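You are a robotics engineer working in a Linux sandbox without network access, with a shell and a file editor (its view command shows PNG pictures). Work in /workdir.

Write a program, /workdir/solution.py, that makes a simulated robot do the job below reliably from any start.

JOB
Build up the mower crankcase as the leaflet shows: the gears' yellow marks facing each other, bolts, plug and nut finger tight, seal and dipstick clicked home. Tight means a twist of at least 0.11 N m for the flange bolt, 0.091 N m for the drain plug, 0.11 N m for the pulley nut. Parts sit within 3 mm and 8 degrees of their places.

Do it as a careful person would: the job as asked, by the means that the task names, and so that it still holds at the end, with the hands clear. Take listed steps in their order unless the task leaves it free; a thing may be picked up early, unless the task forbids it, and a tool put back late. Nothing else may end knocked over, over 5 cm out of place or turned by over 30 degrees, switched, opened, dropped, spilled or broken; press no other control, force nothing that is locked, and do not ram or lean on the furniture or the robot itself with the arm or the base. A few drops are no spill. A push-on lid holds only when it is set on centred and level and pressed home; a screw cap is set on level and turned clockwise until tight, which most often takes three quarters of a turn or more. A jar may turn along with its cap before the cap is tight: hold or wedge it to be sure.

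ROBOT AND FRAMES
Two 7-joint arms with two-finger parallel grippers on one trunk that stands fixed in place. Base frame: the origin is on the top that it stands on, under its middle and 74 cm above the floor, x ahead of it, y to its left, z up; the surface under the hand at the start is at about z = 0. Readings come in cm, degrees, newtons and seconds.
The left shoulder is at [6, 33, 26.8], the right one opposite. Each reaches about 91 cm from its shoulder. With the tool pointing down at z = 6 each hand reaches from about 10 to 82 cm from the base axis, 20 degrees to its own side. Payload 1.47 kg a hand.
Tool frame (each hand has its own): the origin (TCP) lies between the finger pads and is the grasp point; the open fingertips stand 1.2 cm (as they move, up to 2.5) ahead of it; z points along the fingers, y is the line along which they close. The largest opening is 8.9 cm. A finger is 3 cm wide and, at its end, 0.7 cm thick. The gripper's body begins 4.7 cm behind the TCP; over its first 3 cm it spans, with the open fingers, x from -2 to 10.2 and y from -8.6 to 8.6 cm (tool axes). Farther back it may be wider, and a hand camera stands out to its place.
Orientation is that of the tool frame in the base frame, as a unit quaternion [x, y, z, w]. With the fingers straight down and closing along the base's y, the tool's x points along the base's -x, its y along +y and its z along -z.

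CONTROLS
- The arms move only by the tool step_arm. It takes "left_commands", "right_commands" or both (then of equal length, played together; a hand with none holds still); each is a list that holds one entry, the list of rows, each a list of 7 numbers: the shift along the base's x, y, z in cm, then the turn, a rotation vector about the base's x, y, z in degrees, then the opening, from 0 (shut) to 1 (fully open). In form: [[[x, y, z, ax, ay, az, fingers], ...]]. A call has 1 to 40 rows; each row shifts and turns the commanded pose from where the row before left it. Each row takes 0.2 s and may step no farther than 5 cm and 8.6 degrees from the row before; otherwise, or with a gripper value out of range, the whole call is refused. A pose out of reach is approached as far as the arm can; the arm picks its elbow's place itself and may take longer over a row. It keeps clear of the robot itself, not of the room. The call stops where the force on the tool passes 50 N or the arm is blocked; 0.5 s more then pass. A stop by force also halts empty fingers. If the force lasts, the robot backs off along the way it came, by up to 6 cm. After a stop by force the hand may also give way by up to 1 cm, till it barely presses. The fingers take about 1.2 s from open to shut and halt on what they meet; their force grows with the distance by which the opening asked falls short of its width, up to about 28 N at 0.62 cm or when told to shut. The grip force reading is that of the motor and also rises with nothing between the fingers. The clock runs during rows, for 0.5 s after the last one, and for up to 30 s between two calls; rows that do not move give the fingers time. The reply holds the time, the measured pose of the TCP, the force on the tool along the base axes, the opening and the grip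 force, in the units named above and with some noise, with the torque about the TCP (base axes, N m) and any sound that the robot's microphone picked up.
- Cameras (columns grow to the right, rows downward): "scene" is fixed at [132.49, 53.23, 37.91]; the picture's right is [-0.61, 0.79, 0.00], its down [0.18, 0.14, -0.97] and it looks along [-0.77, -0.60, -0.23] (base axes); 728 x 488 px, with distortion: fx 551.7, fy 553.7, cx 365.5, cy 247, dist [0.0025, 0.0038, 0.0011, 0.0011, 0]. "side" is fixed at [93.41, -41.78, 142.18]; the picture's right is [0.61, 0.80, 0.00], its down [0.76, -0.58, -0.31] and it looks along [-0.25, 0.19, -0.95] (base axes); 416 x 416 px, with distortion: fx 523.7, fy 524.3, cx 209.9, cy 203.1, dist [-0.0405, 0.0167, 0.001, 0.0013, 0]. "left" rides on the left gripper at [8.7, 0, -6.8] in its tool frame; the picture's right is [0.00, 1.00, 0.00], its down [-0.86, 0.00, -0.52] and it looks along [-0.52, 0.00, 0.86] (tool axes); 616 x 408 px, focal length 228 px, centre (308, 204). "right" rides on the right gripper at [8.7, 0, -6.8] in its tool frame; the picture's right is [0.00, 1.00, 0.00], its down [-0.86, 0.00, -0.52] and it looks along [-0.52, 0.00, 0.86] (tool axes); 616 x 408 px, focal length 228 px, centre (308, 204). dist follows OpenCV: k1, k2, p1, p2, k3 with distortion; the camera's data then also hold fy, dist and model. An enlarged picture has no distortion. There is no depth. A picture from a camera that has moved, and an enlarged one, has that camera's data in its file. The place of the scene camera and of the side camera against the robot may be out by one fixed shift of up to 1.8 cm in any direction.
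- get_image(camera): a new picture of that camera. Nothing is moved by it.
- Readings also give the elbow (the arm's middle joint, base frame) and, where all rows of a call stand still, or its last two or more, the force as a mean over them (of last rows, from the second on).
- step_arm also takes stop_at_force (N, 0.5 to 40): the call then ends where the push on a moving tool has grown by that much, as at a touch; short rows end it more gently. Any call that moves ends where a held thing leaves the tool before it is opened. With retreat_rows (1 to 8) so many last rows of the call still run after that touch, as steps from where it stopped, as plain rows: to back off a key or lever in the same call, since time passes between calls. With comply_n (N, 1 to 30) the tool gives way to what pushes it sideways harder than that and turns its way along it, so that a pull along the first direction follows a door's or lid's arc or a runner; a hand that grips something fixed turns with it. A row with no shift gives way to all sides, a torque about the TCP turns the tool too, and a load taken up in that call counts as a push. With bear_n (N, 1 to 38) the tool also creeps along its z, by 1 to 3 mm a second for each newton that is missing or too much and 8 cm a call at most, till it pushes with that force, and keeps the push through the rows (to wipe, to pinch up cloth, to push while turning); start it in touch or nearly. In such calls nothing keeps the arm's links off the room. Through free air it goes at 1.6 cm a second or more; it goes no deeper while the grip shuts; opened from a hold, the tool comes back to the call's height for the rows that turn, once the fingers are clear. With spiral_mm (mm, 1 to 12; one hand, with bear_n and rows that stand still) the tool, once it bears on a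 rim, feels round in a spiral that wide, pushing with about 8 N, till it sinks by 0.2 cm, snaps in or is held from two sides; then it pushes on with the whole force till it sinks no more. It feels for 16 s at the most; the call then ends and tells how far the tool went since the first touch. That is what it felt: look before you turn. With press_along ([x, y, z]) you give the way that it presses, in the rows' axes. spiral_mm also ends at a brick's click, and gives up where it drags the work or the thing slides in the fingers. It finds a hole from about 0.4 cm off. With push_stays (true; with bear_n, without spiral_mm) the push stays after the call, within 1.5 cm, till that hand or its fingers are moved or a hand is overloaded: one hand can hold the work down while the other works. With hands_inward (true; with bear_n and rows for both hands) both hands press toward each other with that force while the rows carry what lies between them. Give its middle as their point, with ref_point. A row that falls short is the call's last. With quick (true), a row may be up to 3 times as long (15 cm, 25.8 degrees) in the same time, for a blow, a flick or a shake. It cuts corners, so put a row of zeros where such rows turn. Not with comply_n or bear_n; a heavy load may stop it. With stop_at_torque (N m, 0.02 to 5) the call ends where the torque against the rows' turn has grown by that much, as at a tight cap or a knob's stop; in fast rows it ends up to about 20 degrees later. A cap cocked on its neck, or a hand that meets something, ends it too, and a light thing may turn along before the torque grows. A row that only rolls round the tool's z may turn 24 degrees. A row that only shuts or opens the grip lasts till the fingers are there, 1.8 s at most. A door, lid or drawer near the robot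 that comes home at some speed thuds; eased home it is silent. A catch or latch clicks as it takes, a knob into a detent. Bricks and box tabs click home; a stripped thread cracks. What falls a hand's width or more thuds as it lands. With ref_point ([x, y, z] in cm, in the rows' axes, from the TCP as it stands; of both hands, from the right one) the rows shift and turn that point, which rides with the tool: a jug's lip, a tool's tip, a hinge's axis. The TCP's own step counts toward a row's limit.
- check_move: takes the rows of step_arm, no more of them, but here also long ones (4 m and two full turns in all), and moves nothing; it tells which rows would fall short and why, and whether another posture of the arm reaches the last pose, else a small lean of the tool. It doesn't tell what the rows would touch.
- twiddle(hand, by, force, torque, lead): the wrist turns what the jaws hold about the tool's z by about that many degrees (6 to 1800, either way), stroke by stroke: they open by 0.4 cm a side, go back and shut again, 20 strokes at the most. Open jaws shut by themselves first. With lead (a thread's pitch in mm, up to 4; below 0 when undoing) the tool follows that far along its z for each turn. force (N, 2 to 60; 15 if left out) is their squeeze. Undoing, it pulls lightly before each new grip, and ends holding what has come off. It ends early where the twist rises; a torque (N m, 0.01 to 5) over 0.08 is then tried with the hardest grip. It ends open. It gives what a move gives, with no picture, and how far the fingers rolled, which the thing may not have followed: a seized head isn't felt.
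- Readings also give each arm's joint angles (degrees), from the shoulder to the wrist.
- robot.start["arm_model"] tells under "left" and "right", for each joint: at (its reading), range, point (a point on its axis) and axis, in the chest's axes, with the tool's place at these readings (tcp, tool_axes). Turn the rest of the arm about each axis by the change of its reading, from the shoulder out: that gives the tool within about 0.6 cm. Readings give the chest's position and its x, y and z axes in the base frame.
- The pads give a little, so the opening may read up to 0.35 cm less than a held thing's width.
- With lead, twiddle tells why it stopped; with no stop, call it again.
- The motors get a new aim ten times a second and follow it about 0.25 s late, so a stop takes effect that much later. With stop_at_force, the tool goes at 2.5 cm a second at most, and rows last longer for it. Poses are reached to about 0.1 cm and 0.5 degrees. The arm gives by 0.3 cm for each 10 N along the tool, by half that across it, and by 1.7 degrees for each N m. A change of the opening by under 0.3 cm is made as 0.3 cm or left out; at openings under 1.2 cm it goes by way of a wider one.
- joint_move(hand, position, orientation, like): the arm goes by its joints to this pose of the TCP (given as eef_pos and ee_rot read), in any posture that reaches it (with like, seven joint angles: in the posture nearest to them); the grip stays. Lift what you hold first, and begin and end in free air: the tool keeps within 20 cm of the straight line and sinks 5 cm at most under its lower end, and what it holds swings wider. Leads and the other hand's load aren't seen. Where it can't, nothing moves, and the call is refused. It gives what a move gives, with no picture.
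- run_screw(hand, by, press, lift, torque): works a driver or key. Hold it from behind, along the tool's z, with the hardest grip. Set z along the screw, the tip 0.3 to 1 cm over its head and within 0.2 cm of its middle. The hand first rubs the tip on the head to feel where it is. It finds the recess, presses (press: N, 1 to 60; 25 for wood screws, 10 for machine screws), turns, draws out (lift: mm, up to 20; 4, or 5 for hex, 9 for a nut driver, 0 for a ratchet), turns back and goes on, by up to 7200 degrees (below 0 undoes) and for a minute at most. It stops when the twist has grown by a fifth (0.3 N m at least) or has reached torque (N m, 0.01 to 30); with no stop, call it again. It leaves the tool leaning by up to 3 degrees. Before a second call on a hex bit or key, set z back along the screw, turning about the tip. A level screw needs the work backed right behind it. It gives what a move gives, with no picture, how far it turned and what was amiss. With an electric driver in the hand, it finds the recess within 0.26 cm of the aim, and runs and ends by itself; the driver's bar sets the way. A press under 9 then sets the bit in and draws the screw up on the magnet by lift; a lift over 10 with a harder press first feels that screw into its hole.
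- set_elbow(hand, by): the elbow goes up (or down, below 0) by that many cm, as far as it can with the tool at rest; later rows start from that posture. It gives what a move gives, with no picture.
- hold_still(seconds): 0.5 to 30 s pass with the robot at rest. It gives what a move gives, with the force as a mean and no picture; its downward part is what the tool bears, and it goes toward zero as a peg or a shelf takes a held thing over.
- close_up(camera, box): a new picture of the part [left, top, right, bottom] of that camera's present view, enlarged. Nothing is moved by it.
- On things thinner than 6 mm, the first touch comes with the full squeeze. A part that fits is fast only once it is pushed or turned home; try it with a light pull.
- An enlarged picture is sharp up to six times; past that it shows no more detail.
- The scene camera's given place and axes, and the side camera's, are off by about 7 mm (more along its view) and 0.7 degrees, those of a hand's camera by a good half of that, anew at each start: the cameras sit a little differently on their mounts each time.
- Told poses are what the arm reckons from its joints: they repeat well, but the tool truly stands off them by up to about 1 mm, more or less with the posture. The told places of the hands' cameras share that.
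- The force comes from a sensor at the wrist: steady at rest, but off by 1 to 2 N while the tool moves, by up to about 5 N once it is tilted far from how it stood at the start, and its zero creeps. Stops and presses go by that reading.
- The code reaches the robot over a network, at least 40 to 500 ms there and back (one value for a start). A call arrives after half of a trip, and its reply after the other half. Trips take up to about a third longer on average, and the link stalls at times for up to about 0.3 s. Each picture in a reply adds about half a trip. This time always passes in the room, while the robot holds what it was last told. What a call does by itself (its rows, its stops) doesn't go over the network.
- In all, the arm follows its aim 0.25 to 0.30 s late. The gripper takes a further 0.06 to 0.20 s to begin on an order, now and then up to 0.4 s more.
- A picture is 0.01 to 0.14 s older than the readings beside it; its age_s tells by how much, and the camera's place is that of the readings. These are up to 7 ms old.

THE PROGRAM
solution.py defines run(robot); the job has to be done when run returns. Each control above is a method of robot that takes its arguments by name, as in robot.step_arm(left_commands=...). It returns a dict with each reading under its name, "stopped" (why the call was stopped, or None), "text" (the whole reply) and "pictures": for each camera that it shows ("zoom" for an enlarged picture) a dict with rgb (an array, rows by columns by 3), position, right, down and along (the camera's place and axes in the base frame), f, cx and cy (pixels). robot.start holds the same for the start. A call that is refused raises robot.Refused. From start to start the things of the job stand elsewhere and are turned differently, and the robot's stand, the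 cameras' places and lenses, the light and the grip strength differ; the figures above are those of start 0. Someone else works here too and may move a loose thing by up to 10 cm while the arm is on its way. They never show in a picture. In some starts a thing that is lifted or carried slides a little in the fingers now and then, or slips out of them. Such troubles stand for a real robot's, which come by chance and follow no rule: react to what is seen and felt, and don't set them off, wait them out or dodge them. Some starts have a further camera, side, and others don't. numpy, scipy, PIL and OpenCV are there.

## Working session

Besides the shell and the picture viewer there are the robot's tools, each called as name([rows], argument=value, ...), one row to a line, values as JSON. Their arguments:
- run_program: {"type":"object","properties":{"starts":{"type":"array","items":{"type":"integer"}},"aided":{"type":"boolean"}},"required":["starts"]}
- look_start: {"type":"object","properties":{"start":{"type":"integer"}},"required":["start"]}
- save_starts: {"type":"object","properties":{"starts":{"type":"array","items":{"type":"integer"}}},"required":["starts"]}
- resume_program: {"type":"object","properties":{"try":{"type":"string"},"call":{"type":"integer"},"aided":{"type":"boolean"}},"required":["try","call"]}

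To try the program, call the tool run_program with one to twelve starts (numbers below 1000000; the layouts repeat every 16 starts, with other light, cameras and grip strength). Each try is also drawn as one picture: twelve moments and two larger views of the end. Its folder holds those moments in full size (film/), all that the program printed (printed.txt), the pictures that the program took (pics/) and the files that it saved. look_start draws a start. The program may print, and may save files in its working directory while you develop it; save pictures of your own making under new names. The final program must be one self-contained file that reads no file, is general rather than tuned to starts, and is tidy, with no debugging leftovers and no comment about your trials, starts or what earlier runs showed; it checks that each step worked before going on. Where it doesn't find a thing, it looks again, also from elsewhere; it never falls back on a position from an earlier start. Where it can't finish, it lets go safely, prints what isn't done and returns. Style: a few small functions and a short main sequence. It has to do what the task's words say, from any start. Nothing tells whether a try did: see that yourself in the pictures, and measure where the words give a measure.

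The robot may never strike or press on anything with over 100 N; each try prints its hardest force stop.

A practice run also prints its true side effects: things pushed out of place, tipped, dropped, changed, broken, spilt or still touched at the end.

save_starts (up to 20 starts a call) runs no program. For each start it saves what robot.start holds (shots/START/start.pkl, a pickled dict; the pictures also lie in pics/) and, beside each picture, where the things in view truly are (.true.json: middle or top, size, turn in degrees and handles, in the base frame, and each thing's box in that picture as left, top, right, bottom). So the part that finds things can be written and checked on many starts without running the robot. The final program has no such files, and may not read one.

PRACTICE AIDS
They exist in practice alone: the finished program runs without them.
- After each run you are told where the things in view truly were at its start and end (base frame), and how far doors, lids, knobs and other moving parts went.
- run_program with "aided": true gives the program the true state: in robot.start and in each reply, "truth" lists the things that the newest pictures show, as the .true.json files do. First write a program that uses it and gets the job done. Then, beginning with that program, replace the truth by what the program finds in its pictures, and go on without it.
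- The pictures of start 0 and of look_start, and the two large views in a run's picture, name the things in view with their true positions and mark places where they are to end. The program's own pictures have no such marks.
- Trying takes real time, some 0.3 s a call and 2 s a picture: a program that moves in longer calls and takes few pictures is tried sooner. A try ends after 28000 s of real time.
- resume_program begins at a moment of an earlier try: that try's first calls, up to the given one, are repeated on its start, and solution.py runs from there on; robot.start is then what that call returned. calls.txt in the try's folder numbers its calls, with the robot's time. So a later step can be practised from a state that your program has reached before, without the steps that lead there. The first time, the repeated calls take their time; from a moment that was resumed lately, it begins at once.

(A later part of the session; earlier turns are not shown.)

```bash
cd /workdir; cat src/h_handling.py src/i_gasket.py
```

```text
# ---------------------------------------------------------------- picking, passing on, laying down

def measure(hand):
    """Finds how the held part now lies in the fingers."""
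    part, tool = hand.load.part, hand.pose
    view = hand.look(carry(tool, hand.load.points), 0.9)
    pose, pads = hand.held, tool @ shift(z=fingertip(hand.gap) - 0.4)
    if part.period == 60:
        pose = orient(part, fit(part.shape, pose, [view], (.1, .05, .15, 1, 3, 3), pads)[0], [view])
    near = fit(part.shape, pose, [view], (.08, .05, .15, 1.5, 3, 3), pads)
    far = fit(part.shape, pose, [view], (.25, .1, .5, 4, 10, 6), pads, searches=2)
    pose, score = far if far[1] > near[1] + 0.04 else near
    if score < 0.3:
        raise Failure(f'the {part.name} is not seen in the fingers')
    hand.load = Thing(part, inv(tool) @ (orient(part, pose, [view]) if part.flat else pose), score)


def close_on(hand, thing, width):
    """Shuts the fingers; the rubber seal is only pinched, so that it stays round."""
    hand.grip(width - 0.4 if thing.part is SEAL else 0)
    gap = hand.gap
    if not max(0.85 * width - 0.35, 0.08) < gap < 1.17 * width + 0.3:
        hand.grip(gap + 1)
        raise Failure(f'the fingers closed to {gap:.2f} cm on the {thing.part.name}')
    hand.load = Thing(thing.part, inv(hand.pose) @ thing.pose)


def release(hand, spare=0.7):
    hand.load = None
    hand.grip(hand.gap + spare)


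def confirm(hand, thing):
    """A last look at a thing that is about to be taken; it may have been moved."""
    view = hand.look(thing.points, 1.2)
    pose, score = fit(thing.part.shape, thing.pose, [view], (.12, .12, .03, .5, .5, 1.5))
    if score < 0.35 or norm(offset(thing.pose, pose)[:3]) > 0.5:
        raise Failure(f'the {thing.part.name} is not where it was seen')
    thing.pose = pose


def reach_for(hand, thing, grasp):
    if hand.feel(thing.pose @ grasp.tool) > 0.25:
        raise Failure(f'the fingers met something on the way to the {thing.part.name}')


def pick(bench, thing, hand, grasp, opening):
    """Takes a loose thing and lifts it; the try counts as a setback until the thing is seen in the fingers."""
    bench.tried.append(thing.pose @ grasp.tool)
    hand.grip(opening)
    bench.bring(hand, thing.pose @ grasp.tool @ shift(z=-3.5))
    if bench.relief(thing).hidden(thing, (hand.pose @ hand.camera)[:3, 3]) < 0.35:
        confirm(hand, thing)
    reach_for(hand, thing, grasp)
    close_on(hand, thing, grasp.width)
    bench.loose.remove(thing)
    hand.source = thing.pose
    hand.go(shift(z=4) @ hand.aim, 0.8)
    measure(hand)
    bench.tried.pop()


def taking(giver, part, outward):
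    """The best grasp by the top, the camera outward, on a part that the giver holds by its stem."""
    def cost(grasp):
        x, _, z = carry(inv(giver) @ part.pose @ grasp.tool, np.vstack(fingers(grasp.width)[::len(FINGER)])).T
        room = max(-1.55 - x[z < 2.6].max(initial=-9), z.min() - 2.5)
        return grasp.cost + 10 * max(0.25 - room, 0) - 5 * (part.pose @ grasp.tool)[:3, 0] @ outward
    return min(top_grasps(part.part), key=cost)


def meeting(bench, giver, taker):
    """Where to pass a part held by its stem, both hands leaning alike: the giver's pose and the taker's outside."""
    relief, lean = bench.relief().grown(1), (180 - tilt(giver.load.pose)) / 2
    outward = turn(X, taker.side * -lean)[:3, 1] * taker.side
    for y, z, x in itertools.product(np.array([20, 26, -20, -26]) * giver.side, (9, 12, 15, 18, 22, 27, 32), (0, -5, 5)):
        pose = shift(*carry(bench.case, (x, y, z))) @ turn(X, -giver.side * lean) @ downward((0, 0, 0), -90 * giver.side)
        part = Thing(giver.load.part, pose @ giver.load.pose)
        stand = part.pose @ taking(pose, part, outward).tool
        if all(relief.clearance(at, gripper(3)) > 2 and strain(hand, at) < 0.7
               for hand, at in ((giver, pose), (taker, stand), (taker, stand @ shift(z=-10)))):
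            return pose, outward
    raise Failure('the hands find no place to meet')


def pass_on(bench, giver):
    """The other hand takes the part by its top; gives that hand."""
    taker, part = bench.other(giver), giver.load.part
    if part is DOWEL and giver.load.pose[0, 2] > 0.5:
        giver.load.pose = giver.load.pose @ part.flip
    pose, outward = meeting(bench, giver, taker)
    bench.bring(giver, pose)
    thing = Thing(part, giver.held)
    grasp = taking(giver.pose, thing, outward)
    taker.grip(grasp.width + 2)
    taker.travel(thing.pose @ grasp.tool @ shift(z=-10), bench.relief())
    measure(giver)
    thing.pose = taker.case @ inv(giver.case) @ giver.held
    taker.go(thing.pose @ grasp.tool @ shift(z=-3), 2)
    view, pads = taker.look(thing.points, 1.2), taker.case @ inv(giver.case) @ giver.pose
    for piece in fingers(giver.gap)[::len(FINGER)]:
        view.blind |= view.silhouette(carry(pads, piece), 2) & ~view.silhouette(thing.points[-len(thing.points) // 2:])
    for spread in ((.15, .15, .15, 1, 3, 1), (.1, .1, .1, 2, 2, 2)):
        thing.pose = fit(part.shape, orient(part, thing.pose, [view]), [view], spread, frame(thing.middle, pads[:3, :3]))[0]
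    grasp = taking(pads, thing, outward)
    taker.go(thing.pose @ grasp.tool @ shift(z=-2), 1, rest=0)
    reach_for(taker, thing, grasp)
    close_on(taker, thing, grasp.width)
    taker.source = giver.source
    release(giver, 1.8)
    giver.back_off(9)
    taker.back_off(3)
    measure(taker)
    return taker


def resting_place(bench, hand):
    """A tool pose that lays the held part where both hands reach it, else where it came from.

    It is to stand upright if it can, else to lie with its top towards the robot.
    """
    part, relief, points, ways = hand.load.part, bench.relief().grown(1), hand.points(), []
    lies = part in STEMS and (tilt(hand.load.pose) < 160 or part in (BOLT, DIPSTICK, PLUG))
    for yaw, pitch in itertools.product(range(0, 360, 30), (0, -20, 20, -35, 35, -50, 50)):
        tool = downward((0, 0, 0), yaw, pitch)
        pose = tool @ hand.load.pose
        cost = abs(pitch) + 0.2 * abs(wrap(heading(pose[:3, 2]) - 180)) if lies else min(tilt(pose), 180 - tilt(pose))
        step = [*-carry(pose, part.middle)[:2], BOARD + 0.03 - carry(tool, points)[:, 2].min()]
        ways.append((cost + 0.1 * abs(wrap(yaw - 180)), shift(*step) @ tool))
    around = np.vstack([ring(share * (part.shape.size / 2 + 0.5), BOARD)[::10] for share in (0.3, 0.65, 1)])
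    spots = [carry(bench.case, (x, y * side, 0)) * [1, 1, 0]
             for x in np.arange(-10, 11, 2.5) for y in np.arange(17, 38, 2.5) for side in (1, -1)]
    spots = [spot for spot in spots if abs(relief.above(around + spot)).max() < 0.1]
    spots.sort(key=lambda spot: norm(spot - 47 * X) + 0.4 * abs(spot[1] - hand.aim[1, 3]))
    for (_, tool), spot in itertools.product(sorted(ways, key=lambda way: way[0]), spots[:25]):
        pose = shift(*spot) @ tool
        if relief.clearance(pose, points) > 0 and strain(hand, pose) < 0.8 and part is not COVER:
            return pose
    return hand.source @ inv(hand.load.pose)


def lay_down(bench, hand):
    pose = resting_place(bench, hand)
    bench.bring(hand, shift(z=2) @ pose)
    hand.feel(shift(z=-0.2) @ pose, 0.25)
    thing = Thing(hand.load.part, hand.held)
    release(hand, 1.5)
    thing.pose = shift(z=-bench.relief().above(thing.points).min()) @ thing.pose
    bench.loose.append(thing)
    hand.rise(5)


def stances(bench, thing):
    """Poses of the shut fingers just behind a thing, each with the way to push and how far off its middle that is."""
    lowest, top = thing.span
    leaning = np.cross(Z, unit((thing.middle - bench.case[:3, 3]) * [1, 1, 0]))
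    for angle, yaw, lean, height, aside in itertools.product(
            range(0, 360, 15), range(0, 360, 90), (0, 15, 30), {lowest, max(lowest, BOARD)}, (0, -0.7, 0.7, -1.4, 1.4)):
        track = shift(*thing.middle[:2]) @ turn(Z, angle)
        tool = turn(Z, -angle) @ turn(leaning, lean) @ downward((0, 0, 0), angle + yaw)
        tips = carry(tool, np.vstack(fingers(0)))
        step = np.array([0, aside, height + 0.2]) - tips[tips[:, 2] < tips[:, 2].min() + 0.9].mean(0) * Y - tips.min(0) * Z
        tips, points = (tips + step)[tips[:, 2] + step[2] < top], carry(inv(track), thing.points)
        left, right = np.percentile(tips[:, 1], (0, 100)) if len(tips) else (0, 0)
        outside = np.abs(points[:, 1] - (left + right) / 2) - (right - left) / 2
        if (points[outside < -0.3, 2] > height + 0.5).any():
            step[0] = points[outside < 0.3, 0].min() - tips[:, 0].max() - 0.35
            yield track @ shift(*step) @ tool, track[:3, 0], max(left, -right, 0)


def shoves(bench, thing, grasps):
    """Ways to push a thing, but off nothing, to where more of the grasps have room: cost, hand, start and end."""
    relief, shut, middle, options = bench.relief(thing), gripper(0), thing.middle, []
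    narrow, wide = relief.grown(-0.3), relief.grown(0.2)
    tries = np.array([carry(shift(*middle) @ turn(Z, RANDOM.normal(0, 20)) @ shift(*-middle) @ thing.pose @ grasp.tool,
                            gripper(grasp.width + 0.7)[::5]) for grasp in RANDOM.choice(grasps, 300)])

    @functools.cache
    def chance(x, y):
        return np.sqrt((wide.above(tries + (x, y, 0)).min(1) > 0).mean())

    for start, way, lever in stances(bench, thing):
        room, ends = relief.leeway(start, shut), []
        for far in np.arange(0, 5.1, 0.5) if room >= 0 else ():
            end, ahead = shift(*(far + 0.35) * way) @ start, middle + (far + 0.8) * way
            if (relief.clearance(end, shut) < 0.05 or narrow.above(thing.points + far * way).min() < -0.3
                    or way[0] > 0.01 and (not on_board(bench.case, ahead) or thing.on_case)):
                break
            ends.append((0.1 * far - 8 * chance(*np.round(2 * far * way[:2]) / 2), end))
        if ends[2:]:
            cost, end = min(ends[2:], key=lambda option: option[0])
            cost += 8 * chance(0, 0) + lever + 0.12 / (room + 0.04) + 0.01 * (180 - tilt(start))
            options.append((cost + bench.setbacks(start), start, end))
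    return [(cost + max(strain(hand, start), strain(hand, end)), hand, start, end)
            for cost, start, end in sorted(options, key=lambda option: option[0])[:60] for hand in bench.hands]


def shove(bench, thing, hand, start, end):
    bench.tried.append(start)
    hand.grip(0)
    bench.bring(hand, shift(z=3) @ start)
    if hand.feel(start) < 0.25:
        hand.feel(end, 0.25)
        thing.pose = shift(*0.7 * (hand.pose - start)[:3, 3] * [1, 1, 0]) @ thing.pose
    hand.rise(4)


def fetch(bench, seat):
    """Picks a part for the seat; gives the hand that holds it by its top, or None if it had to be laid better first."""
    thing, part, ways = bench.find(seat.part), seat.part, []
    if part in (DOWEL, NUT) and tilt(thing.pose) > 90:
        thing.pose = thing.pose @ part.flip
    if tilt(thing.pose) < 48:
        ways = [(cost + placing(bench, hand, seat, grasp)[0] - 2.5, None, hand, grasp, opening) for
                cost, hand, grasp, opening in pick_options(bench, thing, top_grasps(part))[:160 // len(seat.yaws)]]
    elif part in STEMS:
        takers = [hand for hand in bench.hands if placing(bench, hand, seat, next(top_grasps(part)))[0] < np.inf]
        ways = [(cost, pass_on, hand, grasp, opening) for cost, hand, grasp, opening
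                in pick_options(bench, thing, stem_grasps(thing)) if bench.other(hand) in takers]
    grasps = list(loose_grasps(thing)) if all(way[0] > 2.5 for way in ways) else []
    ways += [(cost + 1.5, lay_down, *how) for cost, *how in pick_options(bench, thing, grasps)]
    cost, then, *how = min(ways, key=lambda way: way[0], default=(np.inf, None))
    if cost > 4.5 and grasps and part not in (CAMSHAFT, COVER):
        trouble, *push = min(shoves(bench, thing, grasps), key=lambda way: way[0], default=(np.inf,))
        if trouble + 4.5 < cost:
            return shove(bench, thing, *push)
    if cost == np.inf:
        bench.tried.append(thing.pose)
        raise Failure(f'the fingers have no room at the {part.name}')
    pick(bench, thing, *how)
    return then(bench, how[0]) if then else how[0]


# ---------------------------------------------------------------- the gasket, which may only be held by its faces

HOOK_PITCH, HOOK_GAP = 36, 1.0


def edge_grip(end, roll, pitch=0, gap=0.2):
    """The tool, in the gasket's frame, with its lower pad at the lower edge of an end band."""
    return (turn(Z, end) @ shift(y=-8.77) @ turn(X, -90 - pitch)
            @ shift(0, -gap / 2, 0.45 - fingertip(gap)) @ turn(Z, roll))


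def take_gasket(bench, seat):
    """Slides one finger under an end of the gasket that stands free, shuts on its faces and lifts it level."""
    thing, options = bench.find(GASKET), []
    relief = bench.relief(thing)
    for hand, end, roll in itertools.product(bench.hands, (0, 180), (0, 180)):
        hooked = thing.pose @ edge_grip(end, roll, HOOK_PITCH, HOOK_GAP)
        room = relief.leeway(shift(z=0.15) @ hooked, gripper(HOOK_GAP))
        cost = min(strain(hand, shift(z=1) @ pose @ edge_grip(end, roll)) for pose in seat.poses(hand.case))
        if room >= 0.2:
            options.append((cost + strain(hand, hooked) - room - 0.2 * hooked[0, 0], hand, end, roll))
    cost, hand, end, roll = min(options, key=lambda option: option[0], default=(np.inf, None, 0, 0))
    if cost == np.inf:
        raise Failure('no finger gets under the gasket')
    inward = (thing.pose @ turn(Z, end))[:3, 1] * [1, 1, 0]
    hand.grip(HOOK_GAP)
    bench.bring(hand, shift(*3 * Z - 1.5 * inward) @ thing.pose @ edge_grip(end, roll, HOOK_PITCH, HOOK_GAP))
    confirm(hand, thing)
    hooked = thing.pose @ edge_grip(end, roll, HOOK_PITCH, HOOK_GAP)
    hand.feel(shift(*0.4 * Z - 1.2 * inward) @ hooked)
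    hand.feel(shift(*-0.2 * Z - 1.2 * inward) @ hooked, 0.1, 3)
    higher = hand.pose[2, 3] + 0.07 - hooked[2, 3]
    hand.feel(shift(*higher * Z + (0.1 - 1.4 * higher) * inward) @ hooked, 0.3)
    hand.opening = 0
    hand.rows([np.r_[-0.07 * Z, 0, 0, 0]] * 3 + [np.zeros(6)] * 2)
    hand.go(shift(z=6) @ thing.pose @ edge_grip(end, roll), 0.4)
    if hand.gap < 0.08:
        raise Failure('the fingers missed the gasket')
    hand.load, hand.source = Thing(GASKET, inv(edge_grip(end, roll))), thing.pose
    bench.loose.remove(thing)
    return hand


def greenness(pose, view):
    """The share of the gasket's band that looks green if it lies at this pose."""
    band = carry(pose, dotted(rounded_box(5.06, 8.41, 2.5, 0.2), 0.3)[:, :3])
    return view.sample(np.float32(colours(view)['green']), view.project(band[view.shows(band)])[None]).mean()


def watch(hand, watcher):
    """Finds how the gasket lies in the fingers with the other hand's camera."""
    tool = watcher.case @ inv(hand.case) @ hand.pose
    view = watcher.look(carry(tool, hand.load.points), 1.5)
    fits = [fit(GASKET.shape, tool @ hand.load.pose, [view], (size, .05, size, 1, 6 * size, .5), tool, 2)
            for size in (0.15, 0.4, 0.8)]
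    pose, score = max(fits, key=lambda found: found[1] + greenness(found[0], view))
    if score > 0.35 and greenness(pose, view) > 0.6:
        hand.load = Thing(GASKET, inv(tool) @ pose, score)


def lay_gasket(bench, hand, seat):
    """Sets the gasket on the dowels, its far end on the rim, and draws the lower finger out."""
    watcher = bench.other(hand)
    pose = min(seat.poses(hand.case), key=lambda pose: strain(hand, shift(z=1) @ pose @ inv(hand.load.pose)))
    tool = pose @ inv(hand.load.pose)
    pose = shift(z=0.47) @ nudge(pose, np.r_[0, 0, 0, 2.5 * np.cross(Z, tool[:3, 2])])
    bench.bring(hand, shift(z=seat.top + 1.5 - RIM) @ tool)
    seat.served = True
    hand.feel(shift(z=1.6) @ pose @ inv(hand.load.pose))
    watcher.travel(downward(carry(bench.case, (-7, 0, 28)), 180, 15), bench.relief())
    for height in (1.3, 0):
        watch(hand, watcher)
        hand.feel(shift(z=height) @ pose @ inv(hand.load.pose), 0.15, 4)
    release(hand, 0.35)
    hand.back_off(4)
    bench.park(watcher)
```

```bash
cd /workdir; cat src/j_building.py src/z_main.py; cat dev/e9.py
```

```text
# ---------------------------------------------------------------- building in

class Seat:
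    """Where a part belongs.

    entry: the height at which it starts to meet its mate. top: the height at which it is clear of everything.
    free: the height down to which it goes before it has to be pressed or screwed. lead: its thread's pitch in mm.
    snaps: whether it clicks home. sunk: how much of it is then hard to see. yaws: the turns in which it may sit.
    drop: how far it may slide down by itself where the hand cannot follow.
    """

    def __init__(self, part, place, z, entry, top=None, free=None, lead=0, snaps=False, sunk=0.0,
                 yaws=range(0, 360, 30), drop=0.5):
        self.part, self.place, self.entry, self.top = part, np.array([*place, z]), entry, top or entry
        self.free, self.lead, self.snaps, self.yaws, self.drop = free or z, lead, snaps, yaws, drop
        self.shape = part.shape.upper(sunk - 0.01)
        self.served, self.fast = False, not (lead or snaps)

    def poses(self, case):
        return [case @ shift(*self.place) @ turn(Z, yaw) for yaw in self.yaws]


SHAFT_END = CRANK_STEPS[-1][1]
SEATS = [
    Seat(CRANK_GEAR, CRANK, 7.63, 9.4, SHAFT_END, yaws=[0], drop=2),
    Seat(CAMSHAFT, CAM_BORE, 4.95, 6.8, 7.2, sunk=2.7, yaws=[0]),
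    Seat(GOVERNOR_GEAR, GOVERNOR_PIN, 7.6, 10.25, yaws=np.arange(0, 360, 22.5)),
    Seat(SPOOL, GOVERNOR_PIN, 9.0, 10.25),
    Seat(THRUST_WASHER, CRANK, 9.43, 13.5, SHAFT_END, drop=1.5),
    Seat(BEARING, CRANK, 9.63, 13.5, SHAFT_END, free=12.95),
    *[Seat(DOWEL, hole, 8.5, RIM, free=8.95, sunk=2.0) for hole in DOWEL_HOLES],
    Seat(GASKET, (0, 0), RIM, 10.9, SHAFT_END, yaws=[0, 180]),
    Seat(COVER, (0, 0), LID, 11.0, SHAFT_END, yaws=[0]),
    *[Seat(BOLT, hole, 8.7, 11.28, free=9.5, lead=1.25, sunk=2.58) for hole in BOLT_HOLES],
    Seat(SEAL, CRANK, 12.13, 13.5, SHAFT_END, free=12.9, snaps=True, sunk=0.65),
    Seat(DIPSTICK, DIPSTICK_HOLE, 7.74, 11.78, free=8.4, snaps=True, sunk=4.04),
    Seat(PLUG, DRAIN_HOLE, 11.13, 12.03, free=11.8, lead=1.25, sunk=0.9),
    Seat(PULLEY, CRANK, 13.5, 15.5, SHAFT_END, yaws=[0]),
    Seat(PULLEY_WASHER, CRANK, 15.5, SHAFT_END, drop=0.8),
    Seat(NUT, CRANK, 15.8, SHAFT_END, free=16.8, lead=1.5)]
TWIST = 0.18


def line_up(bench, hand, seat):
    """Brings the held part to just over its mate; gives the height to which the hand can take it."""
    _, pose, drop = placing(bench, hand, seat, Grasp(inv(hand.load.pose), hand.gap + 0.2))
    if pose is None:
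        raise Failure(f'the {seat.part.name} lies badly in the fingers')
    bench.bring(hand, shift(z=seat.top + 0.9 - pose[2, 3]) @ pose @ inv(hand.load.pose))
    seat.served, hand.snapped = True, False
    measure(hand)
    lowest = max(seat.free, pose[2, 3] + drop)
    pose = bench.sight(hand, pose[:3, 3]) @ inv(hand.case) @ pose
    for height in sorted({seat.top + 0.25, seat.entry + 0.6, seat.entry + 0.2}, reverse=True):
        if lowest < height < hand.held[2, 3] - 0.2:
            hand.feel(shift(z=height - pose[2, 3]) @ pose @ inv(hand.load.pose))
    return lowest


def lower(hand, seat, lowest):
    """Takes the held part down, feeling round where it stands on a rim; tells whether it got there."""
    for force in (5, 6, 12):
        beyond = 0.03 * force if lowest == seat.free else 0
        hand.sink(max(hand.held[2, 3] - lowest, 0) + beyond, force)
        if hand.held[2, 3] < lowest + 0.2:
            break
        if force < 7:
            hand.rows([np.zeros(6)] * 3, bear_n=8, spiral_mm=3, press_along=[0, 0, -1])
    measure(hand)
    return hand.held[2, 3] < lowest + 0.25


def screw_in(hand, seat):
    """Turns the part between the fingers until it is tight."""
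    for _ in range(4):
        reply = hand.call('twiddle', hand=hand.name, by=1800, force=15, torque=TWIST, lead=seat.lead)
        hand.aim, hand.opening = hand.pose, hand.gap
        seat.fast = 'rose to the torque' in reply['text']
        if seat.fast or reply['stopped']:
            break


def wring(hand):
    """Works a tight part in by twisting it to and fro under a push, which makes the arm give way outwards."""
    hand.grip(0)
    for force, times in ((8, 1), (12, 2)):
        rows = np.outer(([5] * 4 + [-5] * 8 + [5] * 4) * times, [0, 0, 0, 0, 0, 1.0])
        rows[:4, :3] = -0.0025 * force * hand.outward(hand.pose[:3, 3])
        hand.rows(rows, bear_n=force, press_along=[0, 0, -1], comply_n=2)


def leave(hand, seat):
    """Screws or wrings in the part that is between the fingers, if it needs that, and lets go."""
    hand.load = None
    seat.fast |= seat.snaps and hand.snapped
    if seat.part is DOWEL:
        wring(hand)
    screw_in(hand, seat) if seat.lead else release(hand)
    hand.rise(4)


def deliver(bench, seat):
    """Fetches the part and leaves it in its seat."""
    if seat.part is GASKET:
        return lay_gasket(bench, bench.holder or take_gasket(bench, seat), seat)
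    hand = next(filter(None, (fetch(bench, seat) for _ in range(4))), None)
    if hand is None:
        raise Failure(f'the {seat.part.name} lies badly')
    for _ in range(3):
        if lower(hand, seat, line_up(bench, hand, seat)):
            return leave(hand, seat)
        hand.rise(seat.top + 1.5 - hand.held[2, 3], 0.5)
        measure(hand)
    raise Failure(f'the {seat.part.name} does not go in')


def examine(bench, seat):
    """The part as it is seen in its seat, or None."""
    part = seat.part
    hand, views = bench.regard(Thing(part, seat.poses(bench.case)[0]), 2)
    seen, pose = [], seat.poses(hand.case)[0]
    leans = [turn(turn(Z, way)[:3, 0], 6) for way in range(0, 360, 60) if part in (DOWEL, SEAL)]
    for height, lean in itertools.product(np.arange(0, seat.entry + 0.4 - pose[2, 3], 0.3), [np.eye(4), *leans]):
        guess = shift(z=height) @ pose @ lean
        found, score = fit(seat.shape, orient(part, guess, views) if part.period == 60 else guess, views,
                           (.05, .05, .15, 2, 2, 3), searches=2)
        found = orient(part, found, views) if part.mark else found
        seen.append(Thing(part, bench.case @ inv(hand.case) @ found, score - 0.02 * height))
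    best = max(seen, key=lambda thing: thing.score)
    if part is GASKET and greenness(hand.case @ inv(bench.case) @ best.pose, views[0]) < 0.5:
        return None
    return best if best.score > 0.35 else None


def misfit(bench, seat, thing):
    """How far the part is from home, as a share of what is allowed."""
    home = min(seat.poses(bench.case), key=lambda pose: abs(offset(pose, thing.pose)[5]))
    x, y, z = thing.middle - carry(home, seat.part.middle)
    yaw = offset(home, thing.pose)[5] * (len(seat.yaws) <= 2)
    return max(np.hypot(x, y) / 0.3, abs(z) / 0.25, abs(yaw) / 8, tilt(thing.pose) / min(8, 12 / seat.part.radius))


# For pressing with the fingertips: the opening and the places on the part's top.
PRESSES = {GOVERNOR_GEAR: (1.2, [(0, 0)]), GASKET: (1.3, DOWEL_HOLES), COVER: (3.4, [CRANK])}


def press(bench, seat, thing, forces):
    """Pushes the part down with the fingertips, leaning the hand where the shaft's end would meet its palm."""
    gap, places = PRESSES.get(seat.part, (2.3 if tuple(seat.place[:2]) == CRANK else 0, [(0, 0)]))
    relief, points = bench.relief(), gripper(gap)
    for place in places:
        top = carry(bench.case, seat.place + [*place, seat.part.height])
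        poses = [downward(top, yaw, pitch) @ shift(1.25 * np.sign(pitch), 0, -fingertip(gap))
                 for yaw in range(0, 360, 30) for pitch in (0, 34)]
        options = [(strain(hand, pose) + 0.02 * (180 - tilt(pose)), hand, pose) for pose in poses
                   if relief.clearance(shift(z=0.15) @ pose, points) > 0 for hand in bench.hands]
        cost, hand, pose = min(options, key=lambda option: option[0], default=(np.inf, None, None))
        if cost == np.inf:
            raise Failure(f'there is no room to press the {seat.part.name}')
        pose, above = hand.case @ inv(bench.case) @ pose, thing.points[:, 2].max() - top[2] + 1
        hand.grip(gap)
        bench.bring(hand, shift(z=max(above, seat.top + 1 - top[2])) @ pose)
        hand.feel(shift(z=above - 0.7) @ pose)
        hand.snapped = False
        for force in forces:
            if not hand.snapped:
                hand.push(np.clip(hand.pose[2, 3] - pose[2, 3], 0, above), force)
                hand.go(shift(z=hand.pose[2, 3] - pose[2, 3] + 0.4) @ pose, 0.5)
        seat.fast |= seat.snaps and (hand.snapped or max(forces) > 40)
        hand.rise(max(4, seat.top + 1 - top[2]))


def regrip(bench, seat, thing):
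    """Takes hold of the part in its seat once more, to screw or wring it in further."""
    for _, hand, grasp, opening in pick_options(bench, thing, top_grasps(seat.part)):
        bench.tried.append(thing.pose @ grasp.tool)
        hand.grip(opening)
        bench.bring(hand, thing.pose @ grasp.tool @ shift(z=-3.5))
        reach_for(hand, Thing(seat.part, bench.sight(hand, thing.middle) @ inv(bench.case) @ thing.pose), grasp)
        return leave(hand, seat)
    raise Failure(f'the fingers have no room at the {seat.part.name}')


def mend(bench, seat, thing, count):
    """Goes on with a part that is in its seat but not home, harder each time; in the end it is to be put in anew."""
    if seat.lead or seat.part is DOWEL:
        regrip(bench, seat, thing)
    elif seat.snaps:
        press(bench, seat, thing, (40, 40, 55) if count else (40, 40))
    elif seat.part is BEARING:
        press(bench, seat, thing, (40, 55) if count > 1 else (40,))
    elif count % 3 < 2:
        press(bench, seat, thing, (30,) if count % 3 else (15,))
    else:
        seat.served = False
        bench.loose.append(thing)


# ---------------------------------------------------------------- the job

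def recover(bench):
    """After a failure: both hands draw back, and what they hold is laid down, except for the gasket."""
    for hand in sorted(bench.hands, key=lambda hand: hand.load is not None):
        hand.aim = hand.pose
        if hand.gap < 0.08:
            hand.load = None
        if hand.pose[2, 3] < 24:
            hand.move(shift(z=4) @ hand.aim if hand.load or tilt(hand.aim) > 150 else hand.aim @ shift(z=-4), 1.0)
    for hand in bench.hands:
        if hand.load and hand.load.part is not GASKET:
            lay_down(bench, hand)


def trace(bench, seat, in_seat):
    """Looks for a lost part on the case and on the board; in_seat tells whether it may have fallen into place."""
    thing = bench.fallen(seat.part)
    seat.served = in_seat and bool(thing) and norm((thing.middle - carry(bench.case, seat.place))[:2]) < 1.2
    if not seat.served:
        bench.loose += filter(None, [thing])
        bench.survey()


def check(bench, seat, count):
    """Looks at the part in its seat, which has been done count times before; mends it unless it is home."""
    thing = examine(bench, seat)
    if thing is None:
        return trace(bench, seat, False)
    bench.loose = [other for other in bench.loose if not other.same(thing)]
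    if seat.fast and misfit(bench, seat, thing) < (0.7 if count < 2 else 1):
        return thing
    return mend(bench, seat, thing, count)


def install(bench, seat):
    """Builds one part in and goes on with it until it is seen to be home."""
    trouble, counts, bench.before = None, itertools.count(), None
    for attempt in range(14):
        try:
            if trouble:
                recover(bench)
            if bench.before is None:
                bench.memorise()
            elif isinstance(trouble, Slip) or trouble and attempt % 3 == 2 and not (seat.served or bench.holder):
                trace(bench, seat, True)
            trouble = None
            if not seat.served:
                deliver(bench, seat)
            thing = check(bench, seat, next(counts))
            if thing:
                return bench.built.append(thing)
        except Failure as failure:
            trouble, seat.served = failure, seat.served and not bench.holder
            print(f'{failure}; trying again')
    raise Failure(f'the {seat.part.name} could not be built in')


def retire(bench):
    """Sets down whatever is still held and takes both hands away."""
    with contextlib.suppress(Failure):
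        recover(bench)
    for hand in bench.hands:
        with contextlib.suppress(Failure):
            if hand.load:
                hand.sink(hand.pose[2, 3])
                release(hand)
                hand.back_off(4)
            bench.park(hand)


def run(robot):
    bench = Bench(robot)
    try:
        bench.get_bearings()
        bench.survey()
        for seat in SEATS:
            install(bench, seat)
    except Failure as failure:
        print(f'Stopped: {failure}. Not done:', ', '.join(seat.part.name for seat in SEATS[len(bench.built):]))
    retire(bench)
_examine, _lower, _press, _lay, _shove, _fallen, _survey, _detour, _regrip = examine, lower, press, lay_down, shove, Bench.fallen, Bench.survey, Bench.detour, regrip
def examine(bench, seat):
    t = _examine(bench, seat)
    say(' EXAMINE', seat.part.name, t and (show(inv(bench.case) @ shift(*-bench.case[:3, :3] @ seat.place) @ t.pose), round(float(t.score), 2), 'misfit', round(float(misfit(bench, seat, t)), 2), seat.fast))
    return t
def lower(hand, seat, lowest):
    say(' LOWER from', show(hand.held), 'to', round(lowest, 2)); r = _lower(hand, seat, lowest); say(' LOWERED', r, show(hand.held)); return r
def press(bench, seat, thing, force):
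    say(' PRESS', force); _press(bench, seat, thing, force); say(' PRESSED', seat.fast)
def regrip(bench, seat, thing):
    say(' REGRIP'); _regrip(bench, seat, thing)
def lay_down(bench, hand):
    say(' LAY DOWN', hand.load.part.name); return _lay(bench, hand)
def shove(bench, thing, hand, start, end):
    say(' SHOVE', thing.part.name, show(thing.pose), 'tool', show(start), 'by', (end - start)[:2, 3]); _shove(bench, thing, hand, start, end); say(' SHOVED', show(thing.pose))
def fallen(self, part):
    r = _fallen(self, part); say(' FALLEN', part.name, r and carry(inv(self.case), r.pose[:3, 3])); return r
def survey(self):
    _survey(self); say(' SURVEY', ' '.join(f"{t.part.name[:8]}{'?' * t.vague}{carry(inv(self.case), t.middle)[:2].round().astype(int).tolist()}" for t in self.loose).replace(', ', ','))
def detour(self, hand, goal, relief):
    r = _detour(self, hand, goal, relief)
    if r: say('  detour', [carry(inv(self.case) @ p, hand.load.middle).round(1).tolist() for p in [hand.aim, *r, goal]])
    return r
Bench.fallen, Bench.survey, Bench.detour = fallen, survey, detour
def print(*a): say('FAIL', *a)
def run(robot):
    say('layout', layout(robot)); b = Bench(robot); bad = []; COUNT['layout'] = layout(robot); COUNT['bench'] = b
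    try:
        b.get_bearings(); b.survey()
    except Exception:
        say(traceback.format_exc()); _print(traceback.format_exc()[-300:]); return
    for k, seat in enumerate(SEATS[:COUNT.get('until', 20)]):
        COUNT['step'] = k
        say('STEP', k, seat.part.name, 'call', COUNT['call'], 't', b.hands[0].readings['time_s'])
        keep(kind='state', step=k, call=COUNT['call'], case=b.case, hands=[(h.camera, h.case, h.wood, h.aim, h.opening) for h in b.hands],
             things=[[(t.part.name, t.pose, t.score, t.vague) for t in g] for g in (b.loose, b.built)])
        try: install(b, seat)
        except Exception as e:
            say('GAVE UP', traceback.format_exc() if not isinstance(e, Failure) else e); bad.append(k)
            if len(bad) > 2: break
            try: recover(b)
            except Exception: say('FAIL2', traceback.format_exc()); break
    _print('bad', bad, 'last', k)
    retire(b)
    say('END t', b.hands[0].readings['time_s'], 'wall', time.time() - COUNT['wall'], 'cpu', time.process_time())
```

```bash
cd /workdir; cat dev/fp.py; cat dev/edit.py; cat dev/build.py; sed -n 1,200p dev/mock.py
```

```text
FP={0: [50.7, 9.1, 29.3, 34.6, -30.6, 33.4], 1: [35.9, 15.7, 35.5, 37.3, -11.8, 32.1], 2: [37.2, 12.2, 33.6, 35.3, -16.9, 35.6], 3: [43.0, 17.0, 30.3, 35.0, -17.5, 35.6], 4: [36.0, 15.3, 31.5, 35.8, -16.0, 35.9], 5: [38.6, 6.7, 35.2, 32.6, -21.8, 37.2], 6: [33.6, 20.1, 37.9, 36.5, -14.4, 34.2], 7: [41.2, 21.0, 32.4, 36.5, -14.2, 31.7], 8: [37.6, 10.9, 34.2, 37.7, -26.8, 35.0], 9: [38.4, 7.9, 32.8, 36.9, -27.9, 36.8], 10: [40.2, 22.9, 28.6, 38.0, -9.4, 36.5], 11: [42.6, 18.0, 29.0, 35.9, -15.8, 37.3], 12: [40.5, 22.5, 30.8, 55.0, -33.1, 30.8], 13: [37.3, 12.1, 34.4, 37.1, -12.7, 38.0], 14: [31.8, 4.4, 38.6, 41.4, -34.3, 30.9], 15: [46.2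, 2.3, 32.8, 37.0, -27.8, 33.2]}
def layout(robot): return min(FP,key=lambda k:norm(np.array(FP[k])-np.r_[robot.start['left_eef_pos'],robot.start['right_eef_pos']]))
def edit(path, *pairs):
    s=open('/workdir/'+path).read()
    for a,b in pairs:
        assert s.count(a)==1,(path,s.count(a),a)
        s=s.replace(a,b)
    open('/workdir/'+path,'w').write(s)
import glob,sys
s=''.join(open(f).read() for f in sorted(glob.glob('/workdir/src/[a-z]_*.py')))
if len(sys.argv)>1:
    s+=open('/workdir/dev/hooks.py').read()
    for f in sys.argv[1:]: s+='\n'+open(f).read()
open('/workdir/solution.py','w').write(s); compile(s,'solution.py','exec'); print(len(s.split('\n')),'lines')
"""runs solution.py against a kinematic mock with vision stubbed out"""
import os, sys, pickle, time
os.environ['OMP_NUM_THREADS']=os.environ['OPENBLAS_NUM_THREADS']='1'
sys.path.insert(0,'/workdir/dev')
st=int(sys.argv[1]); import lib
rec=lib.records(sys.argv[2]) if len(sys.argv)>2 and sys.argv[2]!='L' else None
D=os.environ.get('MOCK','mock'); os.makedirs('/workdir/runs/'+D,exist_ok=True); os.chdir('/workdir/runs/'+D)
for f in ('out.txt','views.pkl'):
    if os.path.exists(f): os.remove(f)
G={}; exec(compile(open('/workdir/solution.py').read(),'solution.py','exec'),G); globals().update({k:v for k,v in G.items() if not k.startswith('__')})
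c=lib.case_y(st%16); K=shift(49.5,c); PARTS={p.name:p for p in KIT}
if sys.argv[2:]==['L']: LOOSE=pickle.load(open(f'/workdir/data/loose{st%16}.pkl','rb'))
elif rec: LOOSE=[r for r in rec if r['kind']=='state'][0]['things'][0]
else:
    up=lambda p,x,y:(p.name,shift(49.5+x,c+y,1),.6,False)
    ly=lambda p,x,y,r,a:(p.name,shift(49.5+x,c+y,1)@turn(Z,a)@next(p.attitudes(r)),.6,False)
    LOOSE=[up(CRANK_GEAR,12,-30),up(CAMSHAFT,5,-22),up(GOVERNOR_GEAR,12,-14),up(SPOOL,0,-30),up(THRUST_WASHER,0,-16),up(BEARING,4,-34),ly(DOWEL,10,-19,90,30),up(DOWEL,10,-7),
      (GASKET.name,shift(41.5,c-27.5,2),.6,False),up(COVER,-8,27),ly(BOLT,0,16,78,0),ly(BOLT,0,22,78,120),ly(BOLT,10,28,78,200),up(BOLT,10,35),up(SEAL,0,35),ly(DIPSTICK,-8,14,90,90),ly(PLUG,4,28,180,0),up(PULLEY,6,22),up(PULLEY_WASHER,0,38),up(NUT,5,38)]
class Robot:
    class Refused(Exception): pass
    def __init__(s):
        s.start=pickle.load(open(f'/workdir/shots/{st%16}/start.pkl','rb')); s.r={k:v for k,v in s.start.items() if k!='pictures'}
        s.h={n:Hand(s,n,s.r) for n in ('left','right')}; s.width=1; s.t=0
    def put(s,n,T):
        s.r[n+'_eef_pos']=T[:3,3].round(2).tolist(); s.r[n+'_ee_rot']=Rotation.from_matrix(T[:3,:3]).as_quat().tolist()
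    def out(s,text='',**k): s.r['time_s']=s.t; return {**s.r,'stopped':None,'text':text,'pictures':{},**k}
    def step_arm(s,left_commands=None,right_commands=None,**o):
        for n,C in (('left',left_commands),('right',right_commands)):
            if C:
                T=s.h[n].pose; assert 1<=len(C[0])<=40
                for r in C[0]:
                    assert norm(np.array(r[:3]))<=5 and norm(np.array(r[3:6]))<=8.6 and 0<=r[6]<=1,r
                    T=nudge(T,np.array(r[:6]))
                s.put(n,T); g=r[6]*8.88; s.r[n+'_finger_gap']=g if g>0 else s.width*(not any(f.function in ('shove','press') for f in __import__('inspect').stack(0))); s.t+=.2*len(C[0])+1
                j=s.h[n].joints_for(T)
                if j is not None: s.r[n+'_joint angles']=j.tolist()
        return s.out()
    def joint_move(s,hand,position,orientation,like=None):
        s.put(hand,frame(position,Rotation.from_quat(orientation).as_matrix())); s.r[hand+'_joint angles']=like; s.t+=4; return s.out()
    def twiddle(s,**k): s.t+=40; return s.out('the twist at the wrist rose to the torque asked for')
    def hold_still(s,**k): return s.out()
    def get_image(s,camera): return s.out(pictures={camera:s.start['pictures'][camera]})
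    def close_up(s,camera,box): assert box[2]>box[0] and box[3]>box[1]; return s.out(pictures={'zoom':dict(s.start['pictures'][camera],rgb=s.start['pictures'][camera]['rgb'][::2,::2].copy())})
R=Robot()
G['_fit' if '_fit' in G else 'fit']=lambda shape,pose,*a,**k:(pose,.6)
G['scan']=lambda *a:[K]; G['calibrate']=lambda v,k:(CAMERA,K,.3); G['orient']=lambda p,T,v:T; G['greenness']=lambda *a:1
G['inventory']=lambda v,k,w:[Thing(PARTS[n],T,s) for n,T,s,_ in LOOSE]
G['candidates']=lambda part,v,m,k,*likely:[Thing(part,T,.6) for T in likely if sys._getframe(2).f_locals.get('thing',sys._getframe(3).f_locals.get('thing')).part is part]
def _s(b):
    b.loose=b.loose or G['inventory'](0,0,0)
    for h in b.hands: h.wood=np.zeros(2,'f4')
G['Bench'].survey=_s
_c=G['close_on']
def close_on(hand,thing,width,*a): R.width=width-.1; return _c(hand,thing,width,*a)
G['close_on']=close_on
t=time.process_time(); G['run'](R); print('cpu',time.process_time()-t,'robot s',R.t)
```

```bash
cd /workdir; cat dev/lib.py; cat /tmp/why.py; nproc; free -g; ls runs | tail -30
```

```text
"""dev: loads src/*.py into one namespace and adds drawing helpers"""
import glob, os, sys, pickle, json, time
from util import *
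for _f in sorted(glob.glob('/workdir/src/[a-y]_*.py')):
    exec(compile(open(_f).read(), _f, 'exec'))
def told(p):
    R=np.array([p['right'],p['down'],p['along']]).T
    u,_,v=np.linalg.svd(R)
    return frame(p['position'],u@v)
def draw(view,items,scale=2,gamma=.8,box=None):
    im=cv2.resize((255*(view.rgb[...,::-1]/255.)**gamma).astype('u1'),None,fx=scale,fy=scale,interpolation=cv2.INTER_CUBIC)
    for k,(shape,pose) in enumerate(items):
        pts,px,n=view.trace(shape,pose)
        if not len(px): continue
        c=view.contrast(px[:,None],n)[:,0]
        for p,cc in zip(px,c):
            cv2.circle(im,tuple(np.int32(((p+.5)*scale-.5)*8)),8,(0,255,0) if cc>.35 else (0,0,255),-1,cv2.LINE_AA,3)
    if box is not None:
        x0,y0,x1,y1=[int(max(b,0)*scale) for b in box]; im=im[y0:y1,x0:x1]
    return im
def show(pose): return np.r_[pose[:3,3],tilt(pose),heading(pose[:3,2]),heading(pose[:3,0])].round(3)
def crisp(shape,pose,views):
    c=[]
    for v in views:
        pts,px,n=v.trace(shape,pose)
        if len(px): c.append(v.contrast(px[:,None],n)[:,0]**2)
    return np.concatenate(c).mean() if c else 0
def refine(make,g,cases,spread,keys=None,span=.06,rounds=2,n=7,searches=0):
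    """cases: list of [views,pose]; scans each dimension"""
    for it in range(rounds):
        S=make(g)
        for c in cases: c[1]=fit(S,c[1],c[0],spread,searches=searches)[0]
        for k in keys or g:
            vals=g[k]+np.linspace(-span,span,n)
            sc=np.array([np.mean([crisp(S,T,v) for v,T in cases]) for S in (make({**g,k:x}) for x in vals)])
            i=int(np.argmax(sc)); x=vals[i]
            if 0<i<n-1: x+=(vals[1]-vals[0])*.5*(sc[i+1]-sc[i-1])/(2*sc[i]-sc[i-1]-sc[i+1]+1e-12)
            g[k]=round(float(x),3)
        span*=.6
    return g
def truth(st):
    T={}
    for f in glob.glob(f'/workdir/shots/{st}/pics/*.true.json'):
        for t in json.load(open(f))['things']: T[(t['name'],tuple(t['centre']))]=t
    return list(T.values())
def case_y(st): return [t for t in truth(st) if 'gasket' in t['name']][0]['centre'][1]+27.5
def calibrated(log,c,tags=('cal','case')):
    """views with calibrated poses; view.case is the case pose for that hand"""
    V=[]
    for p in log:
        tool=frame(p['pos'],p['R']); v=View(p,tool@CAMERA); v.tool=tool; v.tag=p['tag']; v.hand=p['hand']; V.append(v)
    for hand in ('left','right'):
        cal=[v for v in V if v.hand==hand and v.tag in tags]
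        cal=[v for v in cal if fit(CASE,shift(49.5,c),[v],(.8,.8,.8,.5,.5,.5),searches=2)[1]>.6]
        if len(cal)>=2: m,K,e=calibrate([(v.tool,v) for v in cal],shift(49.5,c))
        else: m,K,e=CAMERA,shift(49.5,c),-1
        for v in V:
            if v.hand==hand: v.pose=v.tool@m; v.case=K; v.mount=m; v.err=e
    return V
def survey(st): return calibrated(pickle.load(open(f'/workdir/data/survey{st}.pkl','rb')),case_y(st))
def aspic(v): return dict(rgb=v.rgb,position=v.pose[:3,3],right=v.pose[:3,0],down=v.pose[:3,1],along=v.pose[:3,2],f=v.f,cx=v.centre[0],cy=v.centre[1])
def circle_scan(cases,rs,zs):
    """cases: (view,pose of axis). mean contrast of circle (r,z)"""
    a=np.radians(np.arange(0,360,10.)); out=np.zeros((len(zs),len(rs)))
    R,Zz,A=np.meshgrid(rs,zs,a)
    P=np.stack([R*np.cos(A),R*np.sin(A),Zz],-1); T=np.stack([-np.sin(A),np.cos(A),0*A],-1)
    for v,pose in cases:
        px=v.project(carry(pose,P)); w=unit(v.project(carry(pose,P+.01*T))-px); n=(w[...,::-1]*[1,-1]).reshape(-1,2); px=px.reshape(-1,1,2)
        c=np.concatenate([v.contrast(px[i:i+30000],n[i:i+30000]) for i in range(0,len(px),30000)])
        out+=(c.reshape(A.shape)**2).mean(-1)
    return out/len(cases)
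def peaks(sc,rs,zs,n=8,size=(9,5)):
    m=(sc>=ndimage.maximum_filter(sc,size)); ij=np.argwhere(m); ij=ij[np.argsort(-sc[m])][:n]
    return sorted([(round(zs[i],2),round(rs[j],2),round(sc[i,j],2)) for i,j in ij])
def records(run):
    out=[]
    with open(f'/workdir/runs/{run}/views.pkl','rb') as f:
        while True:
            try: out.append(pickle.load(f))
            except EOFError: return out
def toview(r):
    v=View(dict(rgb=cv2.imdecode(r['png'],1),f=r['f'],cx=r['centre'][0]+.5,cy=r['centre'][1]+.5),r['pose'])
    v.blind=cv2.imdecode(r['blind'],0)
    for k in ('tool','gap','hand','case','wood','who','tag','number','call'): setattr(v,k,r[k])
    return v
def bgr(r): return cv2.imdecode(r['png'],1)[...,::-1]
def fitbox(im,w,h):
    s=min(w/im.shape[1],h/im.shape[0]); return cv2.resize(im,None,fx=s,fy=s,interpolation=cv2.INTER_AREA if s<1 else cv2.INTER_CUBIC)
class FakeRobot:
    def __init__(self,st): self.start=pickle.load(open(f'/workdir/shots/{st%16}/start.pkl','rb'))
    class Refused(Exception): pass
import sys; sys.path.insert(0,'/workdir/dev')
from t_map import *
exec(open('/workdir/src/j_building.py').read())
def built(b,n): b.built=[Thing(s.part,s.poses(b.case)[0]) for s in SEATS[:n]]
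for st,name,near,n in ((1,'dipstick',(10,2),15),(5,'bolt',(10.4,7.7),10),(5,'bolt',(12,0),10),(12,'bolt',(10.6,-1.4),10),(12,'bolt',(12.3,9.9),10),(2,'bolt',(17.3,12.7),10),(6,'bolt',(10.8,9.3),10),(15,'bolt',(5.3,14.5),10),(15,'bolt',(13.8,3.8),10),(12,'nut',(16.8,37.9),19)):
    b=bench(st); built(b,n); b.loose=[t for t in b.loose if t.part not in [s.part for s in SEATS[:n]] or t.part is BOLT]
    t=min((t for t in b.loose if t.part.name==name),key=lambda t:norm(carry(inv(b.case),t.middle)[:2]-near))
    rel=b.relief(t); print(st,name,near,'base',t.middle.round(1),'top heading',round(heading(t.pose[:3,2])))
    for label,G in (('stem',list(stem_grasps(t)) if t.part in STEMS else []),('loose',list(loose_grasps(t))),('top',list(top_grasps(t.part)) if tilt(t.pose)<48 else [])):
        if not G: continue
        f=[g for g in G if rel.clearance(t.pose@g.tool,np.vstack(fingers(g.width+.5)+fingers(g.width)))>.05 and tilt(t.pose@g.tool)>130]
        a=[g for g in f if rel.clearance(t.pose@g.tool,BODY)>.05]
        t0=time.process_time(); o=pick_options(b,t,G); label+=f' cpu {time.process_time()-t0:.1f}'
        print('    ',label,len(G),'fingers ok',len(f),'body ok',len(a),'options',len(o),o and (round(o[0][0],2),o[0][1].name,round(strain(o[0][1],t.pose@o[0][2].tool),2),round(o[0][2].width,2),show(t.pose@o[0][2].tool).round()[3:]))
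    t0=time.process_time(); S=sorted(shoves(b,t,list(loose_grasps(t))),key=lambda w:w[0])
    print('     shoves',len(S),S and (round(S[0][0],2),S[0][1].name,show(inv(b.case)@S[0][2]).round(1),(S[0][3]-S[0][2])[:2,3].round(1)),'cpu',round(time.process_time()-t0,1))
2
               total        used        free      shared  buff/cache   available
Mem:               3           0           3           0           0           3
Swap:              0           0           0
020_start10
020_start13
020_start14
020_start3
020_start4
020_start8
021_start0
021_start1
021_start10
021_start13
021_start14
021_start3
021_start4
021_start8
022_start10
022_start13
022_start4
023_start34
023_start37
023_start44
023_start47
mock
mock1
mock12
mock13
mock15
mock2
mock5
mock6
mock9
```

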